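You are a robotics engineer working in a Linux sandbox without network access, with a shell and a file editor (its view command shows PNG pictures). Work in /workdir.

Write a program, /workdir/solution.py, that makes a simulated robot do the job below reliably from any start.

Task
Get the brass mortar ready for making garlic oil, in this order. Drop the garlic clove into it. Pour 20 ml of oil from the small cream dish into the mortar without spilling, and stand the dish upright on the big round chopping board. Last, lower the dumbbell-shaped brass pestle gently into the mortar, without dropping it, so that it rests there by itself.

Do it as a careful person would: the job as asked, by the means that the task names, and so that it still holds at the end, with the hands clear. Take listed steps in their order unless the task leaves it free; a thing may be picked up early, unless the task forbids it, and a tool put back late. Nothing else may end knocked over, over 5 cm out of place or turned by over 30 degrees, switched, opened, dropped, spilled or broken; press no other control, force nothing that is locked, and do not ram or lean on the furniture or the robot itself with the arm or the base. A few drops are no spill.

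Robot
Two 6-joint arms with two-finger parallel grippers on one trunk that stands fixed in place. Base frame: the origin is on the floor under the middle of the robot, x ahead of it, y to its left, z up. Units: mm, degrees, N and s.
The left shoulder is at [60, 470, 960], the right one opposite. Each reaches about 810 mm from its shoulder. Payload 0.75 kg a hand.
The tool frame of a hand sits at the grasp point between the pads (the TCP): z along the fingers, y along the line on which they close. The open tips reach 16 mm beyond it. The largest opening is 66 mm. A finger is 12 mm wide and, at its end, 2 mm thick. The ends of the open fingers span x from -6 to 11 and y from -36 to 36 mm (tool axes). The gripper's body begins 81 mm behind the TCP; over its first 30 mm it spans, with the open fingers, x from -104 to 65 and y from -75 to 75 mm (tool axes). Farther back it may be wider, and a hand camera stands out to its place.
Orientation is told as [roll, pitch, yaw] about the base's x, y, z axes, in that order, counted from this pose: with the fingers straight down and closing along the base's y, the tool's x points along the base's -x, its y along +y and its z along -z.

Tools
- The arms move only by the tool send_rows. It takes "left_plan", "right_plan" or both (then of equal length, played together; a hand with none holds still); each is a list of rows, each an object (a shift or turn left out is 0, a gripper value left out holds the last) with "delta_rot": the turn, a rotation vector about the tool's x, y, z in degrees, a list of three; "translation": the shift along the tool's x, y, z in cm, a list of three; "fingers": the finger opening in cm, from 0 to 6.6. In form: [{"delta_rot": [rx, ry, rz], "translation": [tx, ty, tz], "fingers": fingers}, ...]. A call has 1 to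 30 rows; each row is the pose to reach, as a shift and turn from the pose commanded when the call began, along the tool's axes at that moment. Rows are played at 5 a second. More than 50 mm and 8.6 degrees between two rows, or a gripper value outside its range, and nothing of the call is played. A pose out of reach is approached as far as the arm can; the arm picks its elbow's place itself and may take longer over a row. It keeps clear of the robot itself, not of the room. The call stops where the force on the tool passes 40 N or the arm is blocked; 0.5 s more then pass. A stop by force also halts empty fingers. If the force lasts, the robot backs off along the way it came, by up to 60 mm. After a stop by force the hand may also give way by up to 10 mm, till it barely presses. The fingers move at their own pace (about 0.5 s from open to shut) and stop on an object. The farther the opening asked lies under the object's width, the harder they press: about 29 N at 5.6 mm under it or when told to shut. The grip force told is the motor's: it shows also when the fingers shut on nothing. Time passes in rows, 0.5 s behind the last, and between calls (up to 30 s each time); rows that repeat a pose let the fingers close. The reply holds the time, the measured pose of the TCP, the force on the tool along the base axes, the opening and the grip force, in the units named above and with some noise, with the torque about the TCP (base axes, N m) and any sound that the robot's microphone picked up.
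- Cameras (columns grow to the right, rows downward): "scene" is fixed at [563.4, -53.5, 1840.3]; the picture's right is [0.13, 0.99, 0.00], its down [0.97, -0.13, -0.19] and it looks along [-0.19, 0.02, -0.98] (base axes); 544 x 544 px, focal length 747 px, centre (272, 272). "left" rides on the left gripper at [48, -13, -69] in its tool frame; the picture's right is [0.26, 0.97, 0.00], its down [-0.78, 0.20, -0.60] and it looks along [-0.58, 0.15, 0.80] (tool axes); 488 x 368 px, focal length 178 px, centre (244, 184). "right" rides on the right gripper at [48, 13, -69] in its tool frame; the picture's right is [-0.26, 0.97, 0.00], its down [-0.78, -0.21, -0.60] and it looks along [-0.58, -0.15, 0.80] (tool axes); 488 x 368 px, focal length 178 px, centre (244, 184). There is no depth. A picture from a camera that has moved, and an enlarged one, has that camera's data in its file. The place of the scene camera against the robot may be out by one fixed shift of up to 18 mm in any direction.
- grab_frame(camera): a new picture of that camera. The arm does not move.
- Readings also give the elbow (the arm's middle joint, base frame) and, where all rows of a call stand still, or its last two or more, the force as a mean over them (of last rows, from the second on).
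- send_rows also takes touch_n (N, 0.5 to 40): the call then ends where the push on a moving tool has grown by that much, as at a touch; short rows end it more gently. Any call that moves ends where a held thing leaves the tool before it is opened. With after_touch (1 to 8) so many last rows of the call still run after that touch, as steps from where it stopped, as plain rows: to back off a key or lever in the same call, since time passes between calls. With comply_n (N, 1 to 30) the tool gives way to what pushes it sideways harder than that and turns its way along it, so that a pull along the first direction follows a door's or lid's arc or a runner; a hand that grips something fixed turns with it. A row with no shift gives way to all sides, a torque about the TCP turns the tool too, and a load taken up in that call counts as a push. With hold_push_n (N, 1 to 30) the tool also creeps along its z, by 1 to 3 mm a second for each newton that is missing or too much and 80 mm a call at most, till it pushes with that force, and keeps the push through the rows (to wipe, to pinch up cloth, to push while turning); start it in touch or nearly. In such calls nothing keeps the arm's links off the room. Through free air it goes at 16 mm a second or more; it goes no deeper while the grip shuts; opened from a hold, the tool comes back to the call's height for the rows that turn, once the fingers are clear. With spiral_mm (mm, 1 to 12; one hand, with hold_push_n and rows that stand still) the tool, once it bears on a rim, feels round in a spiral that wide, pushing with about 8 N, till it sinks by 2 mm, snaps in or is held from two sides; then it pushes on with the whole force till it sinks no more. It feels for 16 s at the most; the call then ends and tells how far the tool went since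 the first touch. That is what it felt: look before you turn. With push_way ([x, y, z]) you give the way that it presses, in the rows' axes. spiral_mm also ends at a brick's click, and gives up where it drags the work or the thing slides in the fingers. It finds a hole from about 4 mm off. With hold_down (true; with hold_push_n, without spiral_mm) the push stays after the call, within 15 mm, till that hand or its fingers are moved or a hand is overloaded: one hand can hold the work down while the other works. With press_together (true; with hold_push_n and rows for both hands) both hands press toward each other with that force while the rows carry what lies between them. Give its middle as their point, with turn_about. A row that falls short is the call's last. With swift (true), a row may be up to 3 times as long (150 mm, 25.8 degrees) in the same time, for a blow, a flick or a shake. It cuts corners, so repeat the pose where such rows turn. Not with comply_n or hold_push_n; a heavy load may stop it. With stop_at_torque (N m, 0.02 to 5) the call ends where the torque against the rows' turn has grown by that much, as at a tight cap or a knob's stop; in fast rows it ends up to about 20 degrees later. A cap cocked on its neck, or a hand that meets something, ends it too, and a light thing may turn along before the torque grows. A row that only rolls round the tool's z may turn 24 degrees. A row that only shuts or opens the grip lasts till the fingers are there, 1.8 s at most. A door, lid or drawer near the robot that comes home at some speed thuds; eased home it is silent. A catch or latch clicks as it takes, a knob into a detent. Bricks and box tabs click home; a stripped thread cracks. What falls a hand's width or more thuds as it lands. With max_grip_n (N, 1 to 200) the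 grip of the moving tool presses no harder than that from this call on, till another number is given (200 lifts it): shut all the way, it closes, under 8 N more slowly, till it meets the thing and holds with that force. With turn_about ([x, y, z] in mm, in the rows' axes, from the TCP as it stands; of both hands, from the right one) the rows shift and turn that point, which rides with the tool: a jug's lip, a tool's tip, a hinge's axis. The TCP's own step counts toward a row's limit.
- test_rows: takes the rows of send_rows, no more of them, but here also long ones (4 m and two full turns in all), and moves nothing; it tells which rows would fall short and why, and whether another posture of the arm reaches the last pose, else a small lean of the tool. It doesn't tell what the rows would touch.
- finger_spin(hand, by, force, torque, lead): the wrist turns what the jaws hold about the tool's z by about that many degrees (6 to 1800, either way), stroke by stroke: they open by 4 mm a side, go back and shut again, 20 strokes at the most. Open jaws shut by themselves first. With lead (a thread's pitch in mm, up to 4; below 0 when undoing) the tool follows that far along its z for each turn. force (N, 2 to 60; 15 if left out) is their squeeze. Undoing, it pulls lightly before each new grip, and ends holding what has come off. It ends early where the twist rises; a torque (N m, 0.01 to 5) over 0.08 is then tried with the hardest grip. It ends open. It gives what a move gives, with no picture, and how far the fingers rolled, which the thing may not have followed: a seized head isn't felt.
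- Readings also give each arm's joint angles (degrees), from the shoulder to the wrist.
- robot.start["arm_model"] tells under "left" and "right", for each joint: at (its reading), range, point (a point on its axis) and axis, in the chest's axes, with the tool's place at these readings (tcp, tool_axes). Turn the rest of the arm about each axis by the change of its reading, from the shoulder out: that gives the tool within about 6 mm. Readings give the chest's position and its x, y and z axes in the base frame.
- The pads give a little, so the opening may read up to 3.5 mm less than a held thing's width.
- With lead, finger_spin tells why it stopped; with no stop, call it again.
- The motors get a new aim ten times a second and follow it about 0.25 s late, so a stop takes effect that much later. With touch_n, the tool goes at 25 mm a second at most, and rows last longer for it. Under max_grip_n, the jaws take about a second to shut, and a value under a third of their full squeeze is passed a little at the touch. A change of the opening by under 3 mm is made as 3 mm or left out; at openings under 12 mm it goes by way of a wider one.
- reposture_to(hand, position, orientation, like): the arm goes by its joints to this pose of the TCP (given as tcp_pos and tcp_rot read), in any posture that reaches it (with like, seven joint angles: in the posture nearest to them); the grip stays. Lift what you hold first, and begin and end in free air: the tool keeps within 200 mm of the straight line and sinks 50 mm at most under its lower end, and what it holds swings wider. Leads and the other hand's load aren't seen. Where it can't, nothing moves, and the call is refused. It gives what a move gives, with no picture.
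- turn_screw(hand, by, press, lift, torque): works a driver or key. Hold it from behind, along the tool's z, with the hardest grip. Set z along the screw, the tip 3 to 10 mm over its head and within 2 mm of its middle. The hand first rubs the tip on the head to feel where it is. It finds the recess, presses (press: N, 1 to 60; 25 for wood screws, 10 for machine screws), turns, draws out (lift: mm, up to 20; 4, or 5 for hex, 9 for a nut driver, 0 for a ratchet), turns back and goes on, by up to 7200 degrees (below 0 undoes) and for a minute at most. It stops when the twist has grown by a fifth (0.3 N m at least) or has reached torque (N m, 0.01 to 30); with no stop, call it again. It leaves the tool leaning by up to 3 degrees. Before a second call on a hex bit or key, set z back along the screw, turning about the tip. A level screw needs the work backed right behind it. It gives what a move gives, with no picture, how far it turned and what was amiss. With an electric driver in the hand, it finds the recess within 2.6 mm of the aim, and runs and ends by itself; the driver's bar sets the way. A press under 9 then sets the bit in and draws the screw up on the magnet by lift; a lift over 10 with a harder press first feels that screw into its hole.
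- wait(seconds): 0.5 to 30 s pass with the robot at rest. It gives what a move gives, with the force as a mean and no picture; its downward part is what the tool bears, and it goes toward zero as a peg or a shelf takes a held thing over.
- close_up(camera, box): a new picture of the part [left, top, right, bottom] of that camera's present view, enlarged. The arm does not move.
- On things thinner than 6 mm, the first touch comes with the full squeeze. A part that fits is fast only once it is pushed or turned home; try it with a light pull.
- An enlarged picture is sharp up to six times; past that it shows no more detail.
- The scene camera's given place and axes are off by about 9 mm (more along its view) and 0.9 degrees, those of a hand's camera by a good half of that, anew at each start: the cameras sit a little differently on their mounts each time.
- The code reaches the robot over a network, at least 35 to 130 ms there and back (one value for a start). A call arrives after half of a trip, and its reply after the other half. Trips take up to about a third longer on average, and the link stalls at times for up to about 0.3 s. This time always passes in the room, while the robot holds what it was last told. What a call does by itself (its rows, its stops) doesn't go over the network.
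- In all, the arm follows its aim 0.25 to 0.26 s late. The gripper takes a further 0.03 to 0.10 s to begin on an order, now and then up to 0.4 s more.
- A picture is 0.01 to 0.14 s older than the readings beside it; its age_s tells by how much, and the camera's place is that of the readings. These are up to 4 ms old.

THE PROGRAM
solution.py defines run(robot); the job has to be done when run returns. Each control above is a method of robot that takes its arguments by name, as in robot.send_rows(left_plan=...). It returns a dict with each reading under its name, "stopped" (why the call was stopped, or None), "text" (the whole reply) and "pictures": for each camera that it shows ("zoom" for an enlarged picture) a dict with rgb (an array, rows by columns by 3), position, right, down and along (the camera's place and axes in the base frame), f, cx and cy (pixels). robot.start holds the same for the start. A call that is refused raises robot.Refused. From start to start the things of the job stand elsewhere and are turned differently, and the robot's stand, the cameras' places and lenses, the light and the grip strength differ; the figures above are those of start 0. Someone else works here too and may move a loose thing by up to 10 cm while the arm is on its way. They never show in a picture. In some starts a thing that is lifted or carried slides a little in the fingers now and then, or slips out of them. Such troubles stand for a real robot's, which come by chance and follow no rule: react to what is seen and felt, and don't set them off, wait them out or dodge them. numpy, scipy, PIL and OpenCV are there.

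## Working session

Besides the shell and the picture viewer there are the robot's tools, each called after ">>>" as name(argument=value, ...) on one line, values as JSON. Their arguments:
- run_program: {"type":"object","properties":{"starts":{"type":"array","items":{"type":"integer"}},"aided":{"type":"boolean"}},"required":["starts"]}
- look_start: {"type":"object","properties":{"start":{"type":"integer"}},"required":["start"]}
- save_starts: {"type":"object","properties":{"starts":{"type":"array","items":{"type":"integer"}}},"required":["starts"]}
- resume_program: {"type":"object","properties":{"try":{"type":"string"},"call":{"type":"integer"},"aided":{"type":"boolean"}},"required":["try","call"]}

Start 0 reads:
time: 0.0
left_tcp_pos: [273.5, 97.5, 1147.8]
left_tcp_rot: [0.5, 0.4, 0.0]
left_contact_force: [1.3, -0.6, 0.9]
left_wrist_torque: [-0.03, -0.01, 0.04]
left_opening: 66.0
left_gripper_force: 0.1
left_joint angles: [60.1, 20.2, 0.0, 44.8, 0.1, 115.7, 60.1]
left_elbow: [140.0, 331.9, 1220.9]
right_tcp_pos: [304.8, -179.7, 1148.3]
right_tcp_rot: [-0.4, 0.5, 0.1]
right_contact_force: [0.3, -0.2, -0.1]
right_wrist_torque: [0.05, -0.04, -0.02]
right_opening: 66.0
right_gripper_force: 0.0
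right_joint angles: [49.8, 7.6, 0.0, 63.2, 0.2, 109.9, 49.7]
right_elbow: [123.9, -395.1, 1249.0]
chest position: [-0.1, -0.0, 960.1]
chest axes: [[1.0, -0.0002, 0.0], [0.0002, 1.0, 0.0], [0.0, 0.0, 1.0]]
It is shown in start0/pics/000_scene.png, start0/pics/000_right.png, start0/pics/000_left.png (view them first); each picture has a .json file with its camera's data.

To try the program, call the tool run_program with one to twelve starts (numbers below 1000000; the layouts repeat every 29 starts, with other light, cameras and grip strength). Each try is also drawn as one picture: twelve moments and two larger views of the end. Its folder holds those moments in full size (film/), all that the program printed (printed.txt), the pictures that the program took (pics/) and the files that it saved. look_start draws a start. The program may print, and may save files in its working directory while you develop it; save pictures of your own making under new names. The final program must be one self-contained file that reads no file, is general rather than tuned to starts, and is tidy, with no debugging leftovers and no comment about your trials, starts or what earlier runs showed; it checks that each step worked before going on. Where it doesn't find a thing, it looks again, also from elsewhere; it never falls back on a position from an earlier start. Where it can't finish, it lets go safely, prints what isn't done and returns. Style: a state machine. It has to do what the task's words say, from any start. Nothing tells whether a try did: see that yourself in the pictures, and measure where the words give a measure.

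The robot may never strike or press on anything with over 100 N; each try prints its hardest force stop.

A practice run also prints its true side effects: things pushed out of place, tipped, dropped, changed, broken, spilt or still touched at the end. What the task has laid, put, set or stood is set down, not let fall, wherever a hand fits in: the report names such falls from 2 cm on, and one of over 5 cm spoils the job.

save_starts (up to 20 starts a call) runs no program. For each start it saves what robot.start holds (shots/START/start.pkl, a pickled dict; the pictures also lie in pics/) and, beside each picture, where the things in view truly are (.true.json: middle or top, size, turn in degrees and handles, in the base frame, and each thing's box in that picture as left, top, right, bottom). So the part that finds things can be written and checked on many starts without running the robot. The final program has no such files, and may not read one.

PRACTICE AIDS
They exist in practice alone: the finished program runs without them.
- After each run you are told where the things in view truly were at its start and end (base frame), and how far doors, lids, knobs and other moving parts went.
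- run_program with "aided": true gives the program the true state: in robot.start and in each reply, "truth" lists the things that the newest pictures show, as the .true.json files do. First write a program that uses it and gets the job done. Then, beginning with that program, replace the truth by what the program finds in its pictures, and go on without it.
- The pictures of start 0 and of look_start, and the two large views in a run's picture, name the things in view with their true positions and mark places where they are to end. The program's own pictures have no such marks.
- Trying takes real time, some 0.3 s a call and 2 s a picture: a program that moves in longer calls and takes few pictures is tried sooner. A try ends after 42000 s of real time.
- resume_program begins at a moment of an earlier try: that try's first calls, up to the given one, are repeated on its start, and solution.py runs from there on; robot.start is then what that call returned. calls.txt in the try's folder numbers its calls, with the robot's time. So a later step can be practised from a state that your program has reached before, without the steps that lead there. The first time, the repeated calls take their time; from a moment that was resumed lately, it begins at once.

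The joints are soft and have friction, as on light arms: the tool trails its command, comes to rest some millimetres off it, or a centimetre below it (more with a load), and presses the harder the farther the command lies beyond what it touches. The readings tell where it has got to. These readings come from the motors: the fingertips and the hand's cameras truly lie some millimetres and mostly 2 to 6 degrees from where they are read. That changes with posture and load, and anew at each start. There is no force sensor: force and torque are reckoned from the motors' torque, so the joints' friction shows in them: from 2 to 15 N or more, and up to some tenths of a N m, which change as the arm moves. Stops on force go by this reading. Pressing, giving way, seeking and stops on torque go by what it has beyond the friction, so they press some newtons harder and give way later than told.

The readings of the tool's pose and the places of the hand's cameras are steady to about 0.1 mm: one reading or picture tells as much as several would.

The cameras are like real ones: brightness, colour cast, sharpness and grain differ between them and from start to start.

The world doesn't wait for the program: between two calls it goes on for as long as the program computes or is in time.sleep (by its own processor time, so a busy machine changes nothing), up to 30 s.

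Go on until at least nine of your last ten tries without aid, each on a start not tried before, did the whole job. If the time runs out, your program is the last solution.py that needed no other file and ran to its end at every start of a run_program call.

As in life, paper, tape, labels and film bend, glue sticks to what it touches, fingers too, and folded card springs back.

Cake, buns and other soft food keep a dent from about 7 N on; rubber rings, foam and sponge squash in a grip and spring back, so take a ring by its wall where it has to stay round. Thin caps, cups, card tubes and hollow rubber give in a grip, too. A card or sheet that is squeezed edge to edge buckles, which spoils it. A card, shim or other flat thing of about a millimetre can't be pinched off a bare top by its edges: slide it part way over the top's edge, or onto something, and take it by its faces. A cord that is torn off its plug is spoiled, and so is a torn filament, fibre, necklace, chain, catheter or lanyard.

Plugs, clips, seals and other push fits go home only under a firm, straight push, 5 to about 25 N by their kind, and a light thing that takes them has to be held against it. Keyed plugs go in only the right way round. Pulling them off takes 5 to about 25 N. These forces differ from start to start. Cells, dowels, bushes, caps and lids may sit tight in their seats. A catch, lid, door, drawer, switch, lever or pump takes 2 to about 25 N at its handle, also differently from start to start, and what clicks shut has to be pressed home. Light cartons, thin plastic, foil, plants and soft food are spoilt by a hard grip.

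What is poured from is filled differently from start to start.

```bash
cd /workdir; ls -laR . | head -50; cat start0/pics/*.json; nproc; free -g; python3 -V; pip list 2>/dev/null
```

```text
.:
total 16
drwxr-xr-x  4 agent agent 4096 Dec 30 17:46 .
drwxr-xr-x 22 root  root  4096 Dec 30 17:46 ..
drwxr-xr-x  2 agent agent 4096 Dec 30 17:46 pics
drwxr-xr-x  3 agent agent 4096 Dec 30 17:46 start0

./pics:
total 8
drwxr-xr-x 2 agent agent 4096 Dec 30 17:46 .
drwxr-xr-x 4 agent agent 4096 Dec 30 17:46 ..

./start0:
total 12
drwxr-xr-x 3 agent agent 4096 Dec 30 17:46 .
drwxr-xr-x 4 agent agent 4096 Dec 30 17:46 ..
drwxr-xr-x 2 agent agent 4096 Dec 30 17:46 pics

./start0/pics:
total 992
drwxr-xr-x 2 agent agent   4096 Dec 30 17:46 .
drwxr-xr-x 3 agent agent   4096 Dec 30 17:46 ..
-rw-r--r-- 1 agent agent    195 Jan  1  1970 000_left.json
-rw-r--r-- 1 agent agent 237076 Jan  1  1970 000_left.png
-rw-r--r-- 1 agent agent    199 Jan  1  1970 000_right.json
-rw-r--r-- 1 agent agent 259561 Jan  1  1970 000_right.png
-rw-r--r-- 1 agent agent    195 Jan  1  1970 000_scene.json
-rw-r--r-- 1 agent agent 493177 Jan  1  1970 000_scene.png
{"position": [225.9, 85.2, 1217.5], "right": [-0.2553, 0.9668, 0.0125], "down": [0.7798, 0.1982, 0.5938], "along": [0.5716, 0.1614, -0.8045], "f": 177.7, "cx": 244.0, "cy": 184.0, "age_s": 0.028}{"position": [258.1, -166.7, 1217.3], "right": [0.2536, 0.9673, -0.0064], "down": [0.7817, -0.2011, 0.5904], "along": [0.5698, -0.1548, -0.8071], "f": 177.7, "cx": 244.0, "cy": 184.0, "age_s": 0.032}{"position": [563.4, -53.5, 1840.3], "right": [0.1278, 0.9918, 0.0], "down": [0.9735, -0.1254, -0.1913], "along": [-0.1898, 0.0244, -0.9815], "f": 747.3, "cx": 272.0, "cy": 272.0, "age_s": 0.024}2
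               total        used        free      shared  buff/cache   available
Mem:               3           0           3           0           0           3
Swap:              0           0           0
Python 3.13.15
```

View /workdir/start0/pics/000_scene.png

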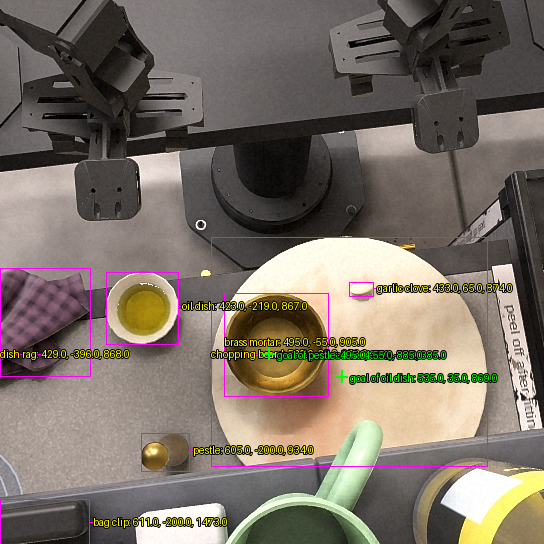

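View /workdir/start0/pics/000_right.png

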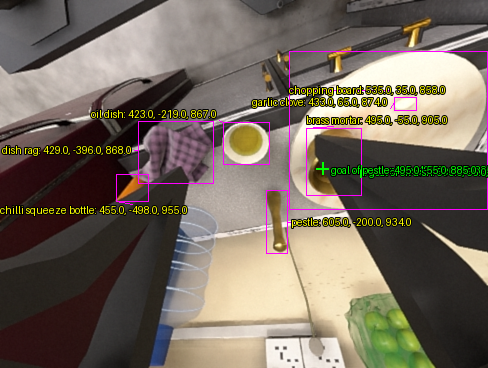

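View /workdir/start0/pics/000_left.png

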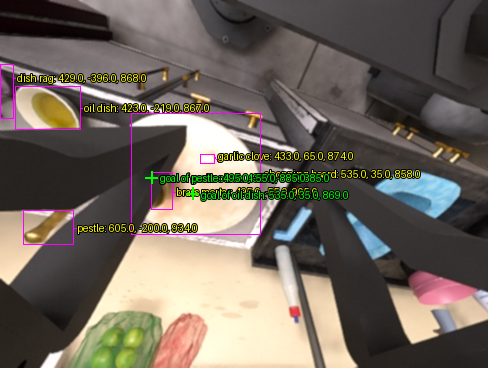

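>>> save_starts(starts=[0,1,2,3,4,5,6,7,8,9,10,11,12,13,14,15,16,17,18,19])

```text
shots/0: start.pkl, pics/000_scene.true.json, pics/000_right.true.json, pics/000_left.true.json
shots/1: start.pkl, pics/000_scene.true.json, pics/000_right.true.json, pics/000_left.true.json
shots/2: start.pkl, pics/000_scene.true.json, pics/000_right.true.json, pics/000_left.true.json
shots/3: start.pkl, pics/000_scene.true.json, pics/000_right.true.json, pics/000_left.true.json
shots/4: start.pkl, pics/000_scene.true.json, pics/000_right.true.json, pics/000_left.true.json
shots/5: start.pkl, pics/000_scene.true.json, pics/000_right.true.json, pics/000_left.true.json
shots/6: start.pkl, pics/000_scene.true.json, pics/000_right.true.json, pics/000_left.true.json
shots/7: start.pkl, pics/000_scene.true.json, pics/000_right.true.json, pics/000_left.true.json
shots/8: start.pkl, pics/000_scene.true.json, pics/000_right.true.json, pics/000_left.true.json
shots/9: start.pkl, pics/000_scene.true.json, pics/000_right.true.json, pics/000_left.true.json
shots/10: start.pkl, pics/000_scene.true.json, pics/000_right.true.json, pics/000_left.true.json
shots/11: start.pkl, pics/000_scene.true.json, pics/000_right.true.json, pics/000_left.true.json
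shots/12: start.pkl, pics/000_scene.true.json, pics/000_right.true.json, pics/000_left.true.json
shots/13: start.pkl, pics/000_scene.true.json, pics/000_right.true.json, pics/000_left.true.json
shots/14: start.pkl, pics/000_scene.true.json, pics/000_right.true.json, pics/000_left.true.json
shots/15: start.pkl, pics/000_scene.true.json, pics/000_right.true.json, pics/000_left.true.json
shots/16: start.pkl, pics/000_scene.true.json, pics/000_right.true.json, pics/000_left.true.json
shots/17: start.pkl, pics/000_scene.true.json, pics/000_right.true.json, pics/000_left.true.json
shots/18: start.pkl, pics/000_scene.true.json, pics/000_right.true.json, pics/000_left.true.json
shots/19: start.pkl, pics/000_scene.true.json, pics/000_right.true.json, pics/000_left.true.json
```

```bash
cd /workdir; ls -R shots | head -40; python3 -c "import numpy, scipy, cv2, PIL; print(numpy.__version__, scipy.__version__, cv2.__version__, PIL.__version__)"; python3 -c "import matplotlib; print(matplotlib.__version__)"; python3 -c "import sklearn"; python3 -c "import torch"
```

```text
shots:
0
1
10
11
12
13
14
15
16
17
18
19
2
3
4
5
6
7
8
9

shots/0:
pics
start.pkl

shots/0/pics:
000_left.json
000_left.png
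000_left.true.json
000_right.json
000_right.png
000_right.true.json
000_scene.json
000_scene.png
000_scene.true.json

shots/1:
pics
start.pkl
2.3.5 1.16.1 4.12.0 12.3.0Traceback (most recent call last):
  File "<string>", line 1, in <module>
    import matplotlib; print(matplotlib.__version__)
    ^^^^^^^^^^^^^^^^^
ModuleNotFoundError: No module named 'matplotlib'
Traceback (most recent call last):
  File "<string>", line 1, in <module>
    import sklearn
ModuleNotFoundError: No module named 'sklearn'
Traceback (most recent call last):
  File "<string>", line 1, in <module>
    import torch
ModuleNotFoundError: No module named 'torch'
```

>>> save_starts(starts=[20,21,22,23,24,25,26,27,28,29,30,31,32,33,34,35,36,37,38,39])

```text
shots/20: start.pkl, pics/000_scene.true.json, pics/000_right.true.json, pics/000_left.true.json
shots/21: start.pkl, pics/000_scene.true.json, pics/000_right.true.json, pics/000_left.true.json
shots/22: start.pkl, pics/000_scene.true.json, pics/000_right.true.json, pics/000_left.true.json
shots/23: start.pkl, pics/000_scene.true.json, pics/000_right.true.json, pics/000_left.true.json
shots/24: start.pkl, pics/000_scene.true.json, pics/000_right.true.json, pics/000_left.true.json
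shots/25: start.pkl, pics/000_scene.true.json, pics/000_right.true.json, pics/000_left.true.json
shots/26: start.pkl, pics/000_scene.true.json, pics/000_right.true.json, pics/000_left.true.json
shots/27: start.pkl, pics/000_scene.true.json, pics/000_right.true.json, pics/000_left.true.json
shots/28: start.pkl, pics/000_scene.true.json, pics/000_right.true.json, pics/000_left.true.json
shots/29: start.pkl, pics/000_scene.true.json, pics/000_right.true.json, pics/000_left.true.json
shots/30: start.pkl, pics/000_scene.true.json, pics/000_right.true.json, pics/000_left.true.json
shots/31: start.pkl, pics/000_scene.true.json, pics/000_right.true.json, pics/000_left.true.json
shots/32: start.pkl, pics/000_scene.true.json, pics/000_right.true.json, pics/000_left.true.json
shots/33: start.pkl, pics/000_scene.true.json, pics/000_right.true.json, pics/000_left.true.json
shots/34: start.pkl, pics/000_scene.true.json, pics/000_right.true.json, pics/000_left.true.json
shots/35: start.pkl, pics/000_scene.true.json, pics/000_right.true.json, pics/000_left.true.json
shots/36: start.pkl, pics/000_scene.true.json, pics/000_right.true.json, pics/000_left.true.json
shots/37: start.pkl, pics/000_scene.true.json, pics/000_right.true.json, pics/000_left.true.json
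shots/38: start.pkl, pics/000_scene.true.json, pics/000_right.true.json, pics/000_left.true.json
shots/39: start.pkl, pics/000_scene.true.json, pics/000_right.true.json, pics/000_left.true.json
```

```bash
cd /workdir; cat shots/0/pics/000_scene.true.json; echo; cat shots/0/pics/000_right.true.json; echo; cat shots/0/pics/000_left.true.json; echo; python3 -c "
import pickle,pprint
s=pickle.load(open('shots/0/start.pkl','rb'))
for k,v in s.items():
    if k=='pictures':
        for c,p in v.items(): print(c,{a:(b if a!='rgb' else (b.shape,b.dtype)) for a,b in p.items()})
    else: print(k, v)
"
```

```text
{"time_s": 0.0, "things": [{"name": "garlic clove", "centre": [433.0, 65.0, 874.0], "size": [32.0, 19.0, 17.0], "yaw": -88.0, "tilt": 17, "foot_top_z": [863.0, 885.0], "box": [349, 282, 373, 296]}, {"name": "brass mortar", "centre": [495.0, -55.0, 905.0], "size": [124.0, 118.0, 77.0], "yaw": -90.0, "tilt": 0, "foot_top_z": [866.0, 943.0], "box": [224, 293, 328, 396]}, {"name": "oil dish", "centre": [423.0, -219.0, 867.0], "size": [94.0, 94.0, 34.0], "yaw": -95.0, "tilt": 0, "foot_top_z": [850.0, 884.0], "box": [106, 272, 178, 344]}, {"name": "chopping board", "centre": [535.0, 35.0, 858.0], "size": [356.0, 356.0, 16.0], "yaw": -90.0, "tilt": 0, "foot_top_z": [850.0, 867.0], "box": [211, 237, 487, 466]}, {"name": "pestle", "centre": [605.0, -200.0, 934.0], "size": [41.0, 41.0, 168.0], "yaw": -90.0, "tilt": 0, "foot_top_z": [850.0, 1018.0], "box": [141, 433, 189, 471]}, {"name": "dish rag", "centre": [429.0, -396.0, 868.0], "corners": [[469.0, -329.0, 854.0], [360.0, -304.0, 844.0], [364.0, -448.0, 826.0], [470.0, -461.0, 864.0]], "top_z": 900.0, "own_corners": [[469.0, -329.0, 854.0], [434.0, -416.0, 853.0], [364.0, -448.0, 826.0], [360.0, -304.0, 844.0]], "lies_open":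 0.32, "box": [0, 268, 90, 376]}, {"name": "chilli squeeze bottle", "centre": [455.0, -498.0, 955.0], "size": [54.0, 54.0, 211.0], "yaw": -90.0, "tilt": 0, "foot_top_z": [850.0, 1061.0]}, {"name": "bag clip", "centre": [611.0, -200.0, 1473.0], "size": [80.0, 16.0, 16.0], "yaw": -90.0, "tilt": 0, "foot_top_z": [1465.0, 1481.0], "box": [0, 499, 89, 544]}]}
{"time_s": 0.0, "things": [{"name": "garlic clove", "centre": [433.0, 65.0, 874.0], "size": [32.0, 19.0, 17.0], "yaw": -88.0, "tilt": 17, "foot_top_z": [863.0, 885.0], "box": [394, 97, 416, 110]}, {"name": "brass mortar", "centre": [495.0, -55.0, 905.0], "size": [124.0, 118.0, 77.0], "yaw": -90.0, "tilt": 0, "foot_top_z": [866.0, 943.0], "box": [306, 128, 361, 195]}, {"name": "oil dish", "centre": [423.0, -219.0, 867.0], "size": [94.0, 94.0, 34.0], "yaw": -95.0, "tilt": 0, "foot_top_z": [850.0, 884.0], "box": [223, 122, 269, 164]}, {"name": "chopping board", "centre": [535.0, 35.0, 858.0], "size": [356.0, 356.0, 16.0], "yaw": -90.0, "tilt": 0, "foot_top_z": [850.0, 867.0], "box": [289, 51, 487, 209]}, {"name": "pestle", "centre": [605.0, -200.0, 934.0], "size": [41.0, 41.0, 168.0], "yaw": -90.0, "tilt": 0, "foot_top_z": [850.0, 1018.0], "box": [266, 190, 287, 253]}, {"name": "dish rag", "centre": [429.0, -396.0, 868.0], "corners": [[469.0, -329.0, 854.0], [360.0, -304.0, 844.0], [364.0, -448.0, 826.0], [470.0, -461.0, 864.0]], "top_z": 900.0, "own_corners": [[469.0, -329.0, 854.0], [434.0, -416.0, 853.0], [364.0, -448.0, 826.0], [360.0, -304.0, 844.0]], "lies_open": 0.32, "box": [138, 121, 213, 183]}, {"name": "chilli squeeze bottle", "centre": [455.0, -498.0, 955.0], "size": [54.0, 54.0, 211.0], "yaw": -90.0, "tilt": 0, "foot_top_z": [850.0, 1061.0], "box": [116, 174, 148, 201]}, {"name": "bag clip", "centre": [611.0, -200.0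, 1473.0], "size": [80.0, 16.0, 16.0], "yaw": -90.0, "tilt": 0, "foot_top_z": [1465.0, 1481.0]}]}
{"time_s": 0.0, "things": [{"name": "garlic clove", "centre": [433.0, 65.0, 874.0], "size": [32.0, 19.0, 17.0], "yaw": -88.0, "tilt": 17, "foot_top_z": [863.0, 885.0], "box": [200, 154, 214, 163]}, {"name": "brass mortar", "centre": [495.0, -55.0, 905.0], "size": [124.0, 118.0, 77.0], "yaw": -90.0, "tilt": 0, "foot_top_z": [866.0, 943.0], "box": [151, 172, 172, 209]}, {"name": "oil dish", "centre": [423.0, -219.0, 867.0], "size": [94.0, 94.0, 34.0], "yaw": -95.0, "tilt": 0, "foot_top_z": [850.0, 884.0], "box": [15, 86, 80, 129]}, {"name": "chopping board", "centre": [535.0, 35.0, 858.0], "size": [356.0, 356.0, 16.0], "yaw": -90.0, "tilt": 0, "foot_top_z": [850.0, 867.0], "box": [131, 113, 260, 234]}, {"name": "pestle", "centre": [605.0, -200.0, 934.0], "size": [41.0, 41.0, 168.0], "yaw": -90.0, "tilt": 0, "foot_top_z": [850.0, 1018.0], "box": [23, 210, 73, 244]}, {"name": "dish rag", "centre": [429.0, -396.0, 868.0], "corners": [[469.0, -329.0, 854.0], [360.0, -304.0, 844.0], [364.0, -448.0, 826.0], [470.0, -461.0, 864.0]], "top_z": 900.0, "own_corners": [[469.0, -329.0, 854.0], [434.0, -416.0, 853.0], [364.0, -448.0, 826.0], [360.0, -304.0, 844.0]], "lies_open": 0.32, "box": [0, 64, 13, 118]}, {"name": "chilli squeeze bottle", "centre": [455.0, -498.0, 955.0], "size": [54.0, 54.0, 211.0], "yaw": -90.0, "tilt": 0, "foot_top_z": [850.0, 1061.0]}, {"name": "bag clip", "centre": [611.0, -200.0, 1473.0], "size": [80.0, 16.0, 16.0], "yaw": -90.0, "tilt": 0, "foot_top_z": [1465.0, 1481.0]}]}
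stopped None
text time: 0.0
left_tcp_pos: [273.5, 97.5, 1147.8]
left_tcp_rot: [0.5, 0.4, 0.0]
left_contact_force: [1.3, -0.6, 0.9]
left_wrist_torque: [-0.03, -0.01, 0.04]
left_opening: 66.0
left_gripper_force: 0.1
left_joint angles: [60.1, 20.2, 0.0, 44.8, 0.1, 115.7, 60.1]
left_elbow: [140.0, 331.9, 1220.9]
right_tcp_pos: [304.8, -179.7, 1148.3]
right_tcp_rot: [-0.4, 0.5, 0.1]
right_contact_force: [0.3, -0.2, -0.1]
right_wrist_torque: [0.05, -0.04, -0.02]
right_opening: 66.0
right_gripper_force: 0.0
right_joint angles: [49.8, 7.6, 0.0, 63.2, 0.2, 109.9, 49.7]
right_elbow: [123.9, -395.1, 1249.0]
chest position: [-0.1, -0.0, 960.1]
chest axes: [[1.0, -0.0002, 0.0], [0.0002, 1.0, 0.0], [0.0, 0.0, 1.0]]
time 0.0
left_tcp_pos [273.5, 97.5, 1147.8]
left_tcp_rot [0.5, 0.4, 0.0]
left_contact_force [1.3, -0.6, 0.9]
left_wrist_torque [-0.03, -0.01, 0.04]
left_opening 66.0
left_gripper_force 0.1
left_joint angles [60.1, 20.2, 0.0, 44.8, 0.1, 115.7, 60.1]
left_elbow [140.0, 331.9, 1220.9]
right_tcp_pos [304.8, -179.7, 1148.3]
right_tcp_rot [-0.4, 0.5, 0.1]
right_contact_force [0.3, -0.2, -0.1]
right_wrist_torque [0.05, -0.04, -0.02]
right_opening 66.0
right_gripper_force 0.0
right_joint angles [49.8, 7.6, 0.0, 63.2, 0.2, 109.9, 49.7]
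right_elbow [123.9, -395.1, 1249.0]
chest position [-0.1, -0.0, 960.1]
chest axes [[1.0, -0.0002, 0.0], [0.0002, 1.0, 0.0], [0.0, 0.0, 1.0]]
scene {'position': array([ 563.4,  -53.5, 1840.3]), 'right': array([0.1278, 0.9918, 0.    ]), 'down': array([ 0.9735, -0.1254, -0.1913]), 'along': array([-0.1898,  0.0244, -0.9815]), 'f': 747.3, 'cx': 272.0, 'cy': 272.0, 'age_s': 0.024, 'rgb': ((544, 544, 3), dtype('uint8'))}
right {'position': array([ 258.1, -166.7, 1217.3]), 'right': array([ 0.2536,  0.9673, -0.0064]), 'down': array([ 0.7817, -0.2011,  0.5904]), 'along': array([ 0.5698, -0.1548, -0.8071]), 'f': 177.7, 'cx': 244.0, 'cy': 184.0, 'age_s': 0.032, 'rgb': ((368, 488, 3), dtype('uint8'))}
left {'position': array([ 225.9,   85.2, 1217.5]), 'right': array([-0.2553,  0.9668,  0.0125]), 'down': array([0.7798, 0.1982, 0.5938]), 'along': array([ 0.5716,  0.1614, -0.8045]), 'f': 177.7, 'cx': 244.0, 'cy': 184.0, 'age_s': 0.028, 'rgb': ((368, 488, 3), dtype('uint8'))}
arm_model {'left': {'at': [60.13, 20.24, 0.0, 44.76, 0.14, 115.65, 60.11], 'range': [[-175.0, 175.0], [-104.0, 70.0], [0.0, 0.0], [2.0, 178.0], [-175.0, 175.0], [-105.0, 126.0], [-175.0, 175.0]], 'point': [[60.0, 470.0, -48.0], [60.0, 470.0, 0.0], [60.0, 470.0, 0.0], [139.5, 331.6, 260.9], [229.8, 174.4, 345.4], [274.9, 95.8, 387.7], [274.1, 96.7, 282.9]], 'axis': [[0.0, 0.0, -1.0], [0.8672, 0.498, 0.0], [0.0, 0.0, 0.0], [0.8672, 0.498, 0.0], [-0.4514, 0.7859, -0.4226], [0.8677, 0.4971, -0.0023], [0.0076, -0.0088, 0.9999]], 'slides': [False, False, False, False, False, False, False], 'tcp': [273.5, 97.5, 187.9], 'tool_axes': [[-1.0, 0.0005, 0.0068], [0.0006, 1.0, 0.0088], [-0.0068, 0.0088, -0.9999]]}, 'right': {'at': [49.78, 7.63, 0.0, 63.18, 0.19, 109.85, 49.65], 'range': [[-175.0, 175.0], [-104.0, 70.0], [0.0, 0.0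], [2.0, 178.0], [-175.0, 175.0], [-105.0, 126.0], [-175.0, 175.0]], 'point': [[60.0, -470.0, -48.1], [60.0, -470.0, 0.0], [60.0, -470.0, 0.0], [123.8, -394.5, 289.4], [245.8, -250.3, 355.2], [306.8, -178.2, 388.1], [305.7, -178.9, 283.3]], 'axis': [[0.0, 0.0, 1.0], [-0.7636, 0.6457, 0.0], [0.0, 0.0, 0.0], [-0.7636, 0.6457, 0.0], [0.6098, 0.7211, 0.3288], [-0.7643, 0.6449, 0.0032], [-0.0098, -0.0067, -0.9999]], 'slides': [False, False, False, False, False, False, False], 'tcp': [304.9, -179.5, 188.3], 'tool_axes': [[-1.0, -0.0026, 0.0091], [-0.0026, 1.0, -0.0067], [-0.009, -0.0067, -0.9999]]}}
```

```bash
cd /workdir; mkdir -p dev; cat > dev/table.py <<'E'
import json,pickle,sys
import numpy as np
from PIL import Image
for i in range(40):
    t=json.load(open(f'shots/{i}/pics/000_scene.true.json'))['things']
    s=pickle.load(open(f'shots/{i}/start.pkl','rb'))
    print(i,'cam',s['pictures']['scene']['position'],s['pictures']['scene']['f'],s['pictures']['scene']['along'],'chest',s['chest position'],s['chest axes'][0], 'L',s['left_tcp_pos'],'R',s['right_tcp_pos'])
    for o in t:
        if o['name'] in('bag clip',): continue
        print('    ',o['name'][:8],o['centre'],o.get('size'),o.get('yaw'),o.get('tilt'),o.get('foot_top_z'))
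E
python3 dev/table.py | head -150
python3 - <<'E'
from PIL import Image
for k in range(4):
    im=Image.new('RGB',(544*3,544*3))
    for j in range(9):
        im.paste(Image.open(f'shots/{k*9+j}/pics/000_scene.png'),(544*(j%3),544*(j//3)))
    im.save(f'dev/m{k}.png')
E
```

```text
0 cam [ 563.4  -53.5 1840.3] 747.3 [-0.1898  0.0244 -0.9815] chest [-0.1, -0.0, 960.1] [1.0, -0.0002, 0.0] L [273.5, 97.5, 1147.8] R [304.8, -179.7, 1148.3]
     garlic c [433.0, 65.0, 874.0] [32.0, 19.0, 17.0] -88.0 17 [863.0, 885.0]
     brass mo [495.0, -55.0, 905.0] [124.0, 118.0, 77.0] -90.0 0 [866.0, 943.0]
     oil dish [423.0, -219.0, 867.0] [94.0, 94.0, 34.0] -95.0 0 [850.0, 884.0]
     chopping [535.0, 35.0, 858.0] [356.0, 356.0, 16.0] -90.0 0 [850.0, 867.0]
     pestle [605.0, -200.0, 934.0] [41.0, 41.0, 168.0] -90.0 0 [850.0, 1018.0]
     dish rag [429.0, -396.0, 868.0] None None None None
     chilli s [455.0, -498.0, 955.0] [54.0, 54.0, 211.0] -90.0 0 [850.0, 1061.0]
1 cam [ 237.9  -48.3 1835.2] 747.3 [ 0.2792  0.026  -0.9599] chest [0.1, -0.1, 960.0] [1.0, -0.0002, 0.0] L [272.2, 101.7, 1146.9] R [257.9, -133.1, 1172.5]
     garlic c [483.0, 115.0, 874.0] [32.0, 19.0, 17.0] -88.0 17 [863.0, 885.0]
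     brass mo [545.0, -5.0, 905.0] [124.0, 118.0, 77.0] -90.0 0 [866.0, 943.0]
     oil dish [606.0, -257.0, 867.0] [94.0, 94.0, 34.0] 73.0 0 [850.0, 884.0]
     chopping [585.0, 85.0, 858.0] [356.0, 356.0, 16.0] -90.0 0 [850.0, 867.0]
     pestle [655.0, -150.0, 934.0] [41.0, 41.0, 168.0] -90.0 0 [850.0, 1018.0]
     dish rag [479.0, -346.0, 868.0] None None None None
2 cam [ 279.8  148.4 1901.7] 724.5 [ 0.2186 -0.2118 -0.9525] chest [-0.1, -0.0, 960.1] [1.0, -0.0002, 0.0] L [300.5, 469.8, 1157.7] R [294.3, -197.8, 1148.8]
     garlic c [483.0, 65.0, 874.0] [32.0, 19.0, 17.0] -88.0 17 [863.0, 885.0]
     brass mo [545.0, -55.0, 905.0] [124.0, 118.0, 77.0] -90.0 0 [866.0, 943.0]
     oil dish [487.0, -228.0, 867.0] [94.0, 94.0, 34.0] -161.0 1 [850.0, 885.0]
     chopping [585.0, 35.0, 858.0] [356.0, 356.0, 16.0] -90.0 0 [850.0, 867.0]
     pestle [655.0, -200.0, 934.0] [41.0, 41.0, 168.0] -90.0 0 [850.0, 1018.0]
     dish rag [479.0, -396.0, 868.0] None None None None
     sink tap [723.0, 465.0, 1172.0] None None None None
     chilli s [505.0, -498.0, 955.0] [54.0, 54.0, 211.0] -90.0 0 [850.0, 1061.0]
3 cam [ 550.9  213.6 1834.7] 706.2 [-0.104  -0.2588 -0.9603] chest [0.1, -0.1, 959.9] [1.0, -0.0002, 0.0] L [264.4, 119.6, 1148.2] R [257.3, -133.6, 1147.9]
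     garlic c [483.0, 115.0, 874.0] [32.0, 19.0, 17.0] -88.0 17 [863.0, 885.0]
     brass mo [545.0, -5.0, 905.0] [124.0, 118.0, 77.0] -90.0 0 [866.0, 943.0]
     oil dish [594.0, -273.0, 867.0] [94.0, 94.0, 34.0] 174.0 0 [850.0, 884.0]
     chopping [585.0, 85.0, 858.0] [356.0, 356.0, 16.0] -90.0 0 [850.0, 867.0]
     pestle [655.0, -150.0, 934.0] [41.0, 41.0, 168.0] -90.0 0 [850.0, 1018.0]
     dish rag [479.0, -346.0, 868.0] None None None None
4 cam [ 462.2  160.8 1826.1] 747.3 [-0.0344 -0.2129 -0.9765] chest [0.0, -0.0, 959.9] [1.0, 0.0, 0.0] L [277.0, 88.7, 1147.0] R [309.6, -171.9, 1148.3]
     garlic c [433.0, 65.0, 874.0] [32.0, 19.0, 17.0] -88.0 17 [863.0, 885.0]
     brass mo [495.0, -55.0, 905.0] [124.0, 118.0, 77.0] -90.0 0 [866.0, 943.0]
     oil dish [433.0, -213.0, 867.0] [94.0, 94.0, 34.0] -10.0 1 [850.0, 885.0]
     chopping [535.0, 35.0, 858.0] [356.0, 356.0, 16.0] -90.0 0 [850.0, 867.0]
     pestle [605.0, -200.0, 934.0] [41.0, 41.0, 168.0] -90.0 0 [850.0, 1018.0]
     dish rag [429.0, -396.0, 868.0] None None None None
     chilli s [455.0, -498.0, 955.0] [54.0, 54.0, 211.0] -90.0 0 [850.0, 1061.0]
5 cam [ 581.2 -126.2 1862.1] 639.3 [-0.0955  0.0948 -0.9909] chest [-0.0, -0.2, 960.2] [1.0, 0.0, 0.0] L [276.7, 89.3, 1146.8] R [307.2, -176.4, 1148.1]
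     garlic c [483.0, 115.0, 874.0] [32.0, 19.0, 17.0] -88.0 17 [863.0, 885.0]
     brass mo [545.0, -5.0, 905.0] [124.0, 118.0, 77.0] -90.0 0 [866.0, 943.0]
     oil dish [622.0, -245.0, 867.0] [94.0, 94.0, 34.0] 177.0 0 [850.0, 884.0]
     chopping [585.0, 85.0, 858.0] [356.0, 356.0, 16.0] -90.0 0 [850.0, 867.0]
     pestle [655.0, -150.0, 934.0] [41.0, 41.0, 168.0] -90.0 0 [850.0, 1018.0]
     dish rag [479.0, -346.0, 868.0] None None None None
     chilli s [505.0, -448.0, 955.0] [54.0, 54.0, 211.0] -90.0 0 [850.0, 1061.0]
6 cam [ 547.1  310.4 1808.5] 724.5 [-0.0894 -0.3151 -0.9448] chest [0.1, -0.2, 960.0] [1.0, -0.0002, 0.0] L [261.8, 126.1, 1147.1] R [265.7, -116.9, 1148.2]
     garlic c [483.0, 165.0, 874.0] [32.0, 19.0, 17.0] -88.0 17 [863.0, 885.0]
     brass mo [545.0, 45.0, 905.0] [124.0, 118.0, 77.0] -90.0 0 [866.0, 943.0]
     oil dish [534.0, -119.0, 867.0] [94.0, 94.0, 34.0] 103.0 0 [850.0, 884.0]
     chopping [585.0, 135.0, 858.0] [356.0, 356.0, 16.0] -90.0 0 [850.0, 867.0]
     pestle [655.0, -100.0, 934.0] [41.0, 41.0, 168.0] -90.0 0 [850.0, 1018.0]
     dish rag [479.0, -296.0, 868.0] None None None None
     chilli s [505.0, -398.0, 955.0] [54.0, 54.0, 211.0] -90.0 0 [850.0, 1061.0]
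7 cam [ 247.3  -66.1 1802.8] 747.3 [ 0.2826  0.088  -0.9552] chest [0.1, -0.1, 960.0] [1.0, 0.0, 0.0] L [269.4, 109.0, 1147.9] R [272.1, -101.0, 1147.7]
     garlic c [483.0, 115.0, 874.0] [32.0, 19.0, 17.0] -88.0 17 [863.0, 885.0]
     brass mo [545.0, -5.0, 905.0] [124.0, 118.0, 77.0] -90.0 0 [866.0, 943.0]
     oil dish [550.0, -169.0, 867.0] [94.0, 94.0, 34.0] -179.0 0 [850.0, 884.0]
     chopping [585.0, 85.0, 858.0] [356.0, 356.0, 16.0] -90.0 0 [850.0, 867.0]
     pestle [655.0, -150.0, 934.0] [41.0, 41.0, 168.0] -90.0 0 [850.0, 1018.0]
     dish rag [479.0, -346.0, 868.0] None None None None
8 cam [ 503.7  199.8 1919.7] 728.6 [-0.0948 -0.2285 -0.9689] chest [0.1, -0.0, 960.0] [1.0, 0.0, 0.0] L [300.2, 469.7, 1158.6] R [309.2, -174.0, 1148.1]
     garlic c [433.0, 65.0, 874.0] [32.0, 19.0, 17.0] -88.0 17 [863.0, 885.0]
     brass mo [495.0, -55.0, 905.0] [124.0, 118.0, 77.0] -90.0 0 [866.0, 943.0]
     oil dish [488.0, -223.0, 867.0] [94.0, 94.0, 34.0] -105.0 0 [850.0, 884.0]
     chopping [535.0, 35.0, 858.0] [356.0, 356.0, 16.0] -90.0 0 [850.0, 867.0]
     pestle [605.0, -200.0, 934.0] [41.0, 41.0, 168.0] -90.0 0 [850.0, 1018.0]
     sink tap [673.0, 465.0, 1172.0] None None None None
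     dish rag [429.0, -396.0, 868.0] None None None None
     chilli s [455.0, -498.0, 955.0] [54.0, 54.0, 211.0] -90.0 0 [850.0, 1061.0]
     sink col [525.0, 622.0, 818.0] [252.0, 384.0, 79.0] -90.0 0 [779.0, 858.0]
     sink scr [578.0, 346.0, 859.0] [64.0, 165.0, 18.0] -88.0 0 [850.0, 868.0]
9 cam [ 448.8  257.  1813.2] 737.5 [ 0.022  -0.2817 -0.9593] chest [-0.1, 0.1, 960.0] [1.0, -0.0002, 0.0] L [280.4, 76.7, 1147.1] R [263.6, -120.1, 1147.9]
     garlic c [483.0, 115.0, 874.0] [32.0, 19.0, 17.0] -88.0 17 [863.0, 885.0]
     brass mo [545.0, -5.0, 905.0] [124.0, 118.0, 77.0] -90.0 0 [866.0, 943.0]
     oil dish [469.0, -166.0, 867.0] [94.0, 94.0, 34.0] -92.0 0 [850.0, 884.0]
     chopping [585.0, 85.0, 858.0] [356.0, 356.0, 16.0] -90.0 0 [850.0, 867.0]
     pestle [655.0, -150.0, 934.0] [41.0, 41.0, 168.0] -90.0 0 [850.0, 1018.0]
     dish rag [479.0, -346.0, 868.0] None None None None
10 cam [ 427.5  233.1 1817. ] 718.1 [ 0.0422 -0.2625 -0.964 ] chest [-0.1, -0.0, 959.8] [1.0, 0.0, 0.0] L [263.8, 120.5, 1147.8] R [268.1, -112.0, 1170.2]
     garlic c [483.0, 115.0, 874.0] [32.0, 19.0, 17.0] -88.0 17 [863.0, 885.0]
     brass mo [545.0, -5.0, 905.0] [124.0, 118.0, 77.0] -90.0 0 [866.0, 943.0]
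     oil dish [503.0, -169.0, 867.0] [94.0, 94.0, 34.0] 5.0 0 [850.0, 884.0]
     chopping [585.0, 85.0, 858.0] [356.0, 356.0, 16.0] -90.0 0 [850.0, 867.0]
     pestle [655.0, -150.0, 934.0] [41.0, 41.0, 168.0] -90.0 0 [850.0, 1018.0]
     dish rag [479.0, -346.0, 868.0] None None None None
11 cam [ 257.4  -84.7 1844. ] 732.4 [ 0.2614  0.0586 -0.9635] chest [0.1, 0.0, 959.8] [1.0, -0.0002, 0.0] L [278.8, 81.7, 1147.5] R [270.5, -104.2, 1147.6]
     garlic c [483.0, 115.0, 874.0] [32.0, 19.0, 17.0] -88.0 17 [863.0, 885.0]
     brass mo [545.0, -5.0, 905.0] [124.0, 118.0, 77.0] -90.0 0 [866.0, 943.0]
     oil dish [619.0, -251.0, 867.0] [94.0, 94.0, 34.0] -19.0 0 [850.0, 884.0]
     chopping [585.0, 85.0, 858.0] [356.0, 356.0, 16.0] -90.0 0 [850.0, 867.0]
     pestle [655.0, -150.0, 934.0] [41.0, 41.0, 168.0] -90.0 0 [850.0, 1018.0]
     dish rag [479.0, -346.0, 868.0] None None None None
12 cam [ 276.2   -7.3 1857.3] 689.0 [ 0.1631 -0.0372 -0.9859] chest [0.1, 0.0, 960.0] [1.0, -0.0002, 0.0] L [277.5, 86.2, 1147.7] R [258.1, -133.0, 1170.5]
     garlic c [433.0, 65.0, 874.0] [32.0, 19.0, 17.0] -88.0 17 [863.0, 885.0]
     brass mo [495.0, -55.0, 905.0] [124.0, 118.0, 77.0] -90.0 0 [866.0, 943.0]
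     oil dish [580.0, -289.0, 867.0] [94.0, 94.0, 34.0] -171.0 0 [850.0, 884.0]
     chopping [535.0, 35.0, 858.0] [356.0, 356.0, 16.0] -90.0 0 [850.0, 867.0]
     pestle [605.0, -200.0, 934.0] [41.0, 41.0, 168.0] -90.0 0 [850.0, 1018.0]
     dish rag [429.0, -396.0, 868.0] None None None None
13 cam [ 335.   477.8 2205.2] 747.3 [ 0.1018 -0.3854 -0.9171] chest [0.0, 0.1, 959.9] [1.0, -0.0002, 0.0] L [300.7, 469.9, 1157.9] R [262.1, -124.9, 1147.6]
     garlic c [483.0, 65.0, 874.0] [32.0, 19.0, 17.0] -88.0 17 [863.0, 885.0]
     brass mo [545.0, -55.0, 905.0] [124.0, 118.0, 77.0] -90.0 0 [866.0, 943.0]
     oil dish [501.0, -227.0, 867.0] [94.0, 94.0, 34.0] 83.0 1 [850.0, 884.0]
     chopping [585.0, 35.0, 858.0] [356.0, 356.0, 16.0] -90.0 0 [850.0, 867.0]
     pestle [655.0, -200.0, 934.0] [41.0, 41.0, 168.0] -90.0 0 [850.0, 1018.0]
     sink tap [723.0, 465.0, 1172.0] None None None None
     dish rag [479.0, -396.0, 868.0] None None None None
     sink col [575.0, 622.0, 818.0] [252.0, 384.0, 79.0] -90.0 0 [779.0, 858.0]
14 cam [ 566.7  211.7 1819. ] 680.7 [-0.117  -0.2463 -0.9621] chest [0.1, -0.0, 960.0] [1.0, 0.0, 0.0] L [266.9, 114.1, 1147.3] R [273.2, -97.7, 1147.1]
     garlic c [483.0, 115.0, 874.0] [32.0, 19.0, 17.0] -88.0 17 [863.0, 885.0]
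     brass mo [545.0, -5.0, 905.0] [124.0, 118.0, 77.0] -90.0 0 [866.0, 943.0]
     oil dish [564.0, -184.0, 867.0] [94.0, 94.0, 34.0] -176.0 0 [850.0, 884.0]
     chopping [585.0, 85.0, 858.0] [356.0, 356.0, 16.0] -90.0 0 [850.0, 867.0]
     pestle [655.0, -150.0, 934.0] [41.0, 41.0, 168.0] -90.0 0 [850.0, 1018.0]
     dish rag [479.0, -346.0, 868.0] None None None None
15 cam [ 450.3  126.6 1826.7] 747.3 [ 0.0216 -0.1952 -0.9805] chest [-0.1, 0.1, 960.0] [1.0, 0.0, 0.0] L [279.5, 79.2, 1147.5] R [296.6, -194.6, 1148.7]
     garlic c [483.0, 65.0, 874.0] [32.0, 19.0, 17.0] -88.0 17 [863.0, 885.0]
     brass mo [545.0, -55.0, 905.0] [124.0, 118.0, 77.0] -90.0 0 [866.0, 943.0]
     oil dish [547.0, -238.0, 867.0] [94.0, 94.0, 34.0] 85.0 0 [850.0, 884.0]
     chopping [585.0, 35.0, 858.0] [356.0, 356.0, 16.0] -90.0 0 [850.0, 867.0]
     pestle [655.0, -200.0, 934.0] [41.0, 41.0, 168.0] -90.0 0 [850.0, 1018.0]
     dish rag [479.0, -396.0, 868.0] None None None None
     chilli s [505.0, -498.0, 955.0] [54.0, 54.0, 211.0] -90.0 0 [850.0, 1061.0]
16 cam [ 416.2  118.5 1829.7] 747.3 [ 0.006  -0.18   -0.9837] chest [0.0, 0.1, 960.0] [1.0, 0.0, 0.0] L [271.7, 102.2, 1147.3] R [306.3, -177.7, 1148.0]
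     garlic c [433.0, 65.0, 874.0] [32.0, 19.0, 17.0] -88.0 17 [863.0, 885.0]
     brass mo [495.0, -55.0, 905.0] [124.0, 118.0, 77.0] -90.0 0 [866.0, 943.0]
     oil dish [508.0, -228.0, 867.0] [94.0, 94.0, 34.0] 72.0 0 [850.0, 884.0]
     chopping [535.0, 35.0, 858.0] [356.0, 356.0, 16.0] -90.0 0 [850.0, 867.0]
     pestle [605.0, -200.0, 934.0] [41.0, 41.0, 168.0] -90.0 0 [850.0, 1018.0]
     dish rag [429.0, -396.0, 868.0] None None None None
     chilli s [455.0, -498.0, 955.0] [54.0, 54.0, 211.0] -90.0 0 [850.0, 1061.0]
17 cam [ 561.6  304.2 1790.4] 718.0 [-0.0985 -0.3325 -0.938 ] chest [0.0, -0.2, 960.1] [1.0, 0.0, 0.0] L [273.3, 99.7, 1147.9] R [273.9, -95.2, 1146.8]
     garlic c [483.0, 115.0, 874.0] [32.0, 19.0, 17.0] -88.0 17 [863.0, 885.0]
     brass mo [545.0, -5.0, 905.0] [124.0, 118.0, 77.0] -90.0 0 [866.0, 943.0]
     oil dish [563.0, -174.0, 867.0] [94.0, 94.0, 34.0] -11.0 0 [850.0, 884.0]
     chopping [585.0, 85.0, 858.0] [356.0, 356.0, 16.0] -90.0 0 [850.0, 867.0]
     pestle [655.0, -150.0, 934.0] [41.0, 41.0, 168.0] -90.0 0 [850.0, 1018.0]
     dish rag [479.0, -346.0, 868.0] None None None None
18 cam [ 512.1  245.6 1816.8] 747.3 [-0.0336 -0.2542 -0.9666] chest [0.0, -0.0, 960.0] [1.0, 0.0, 0.0] L [276.4, 88.9, 1147.1] R [266.4, -115.4, 1147.5]
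     garlic c [483.0, 115.0, 874.0] [32.0, 19.0, 17.0] -88.0 17 [863.0, 885.0]
     brass mo [545.0, -5.0, 905.0] [124.0, 118.0, 77.0] -90.0 0 [866.0, 943.0]
     oil dish [513.0, -165.0, 867.0] [94.0, 94.0, 34.0] -170.0 0 [850.0, 884.0]
     chopping [585.0, 85.0, 858.0] [356.0, 356.0, 16.0] -90.0 0 [850.0, 867.0]
     pestle [655.0, -150.0, 934.0] [41.0, 41.0, 168.0] -90.0 0 [850.0, 1018.0]
     dish rag [479.0, -346.0, 868.0] None None None None
19 cam [ 318.1   46.7 1827.2] 747.3 [ 0.2335 -0.0331 -0.9718] chest [0.0, -0.1, 959.9] [1.0, -0.0002, 0.0] L [263.8, 120.3, 1147.7] R [256.9, -134.2, 1148.3]
     garlic c [483.0, 115.0, 874.0] [32.0, 19.0, 17.0] -88.0 17 [863.0, 885.0]
     brass mo [545.0, -5.0, 905.0] [124.0, 118.0, 77.0] -90.0 0 [866.0, 943.0]Traceback (most recent call last):
  File "/workdir/dev/table.py", line 10, in <module>
    print('    ',o['name'][:8],o['centre'],o.get('size'),o.get('yaw'),o.get('tilt'),o.get('foot_top_z'))
    ~~~~~^^^^^^^^^^^^^^^^^^^^^^^^^^^^^^^^^^^^^^^^^^^^^^^^^^^^^^^^^^^^^^^^^^^^^^^^^^^^^^^^^^^^^^^^^^^^^^^
BrokenPipeError: [Errno 32] Broken pipe
```

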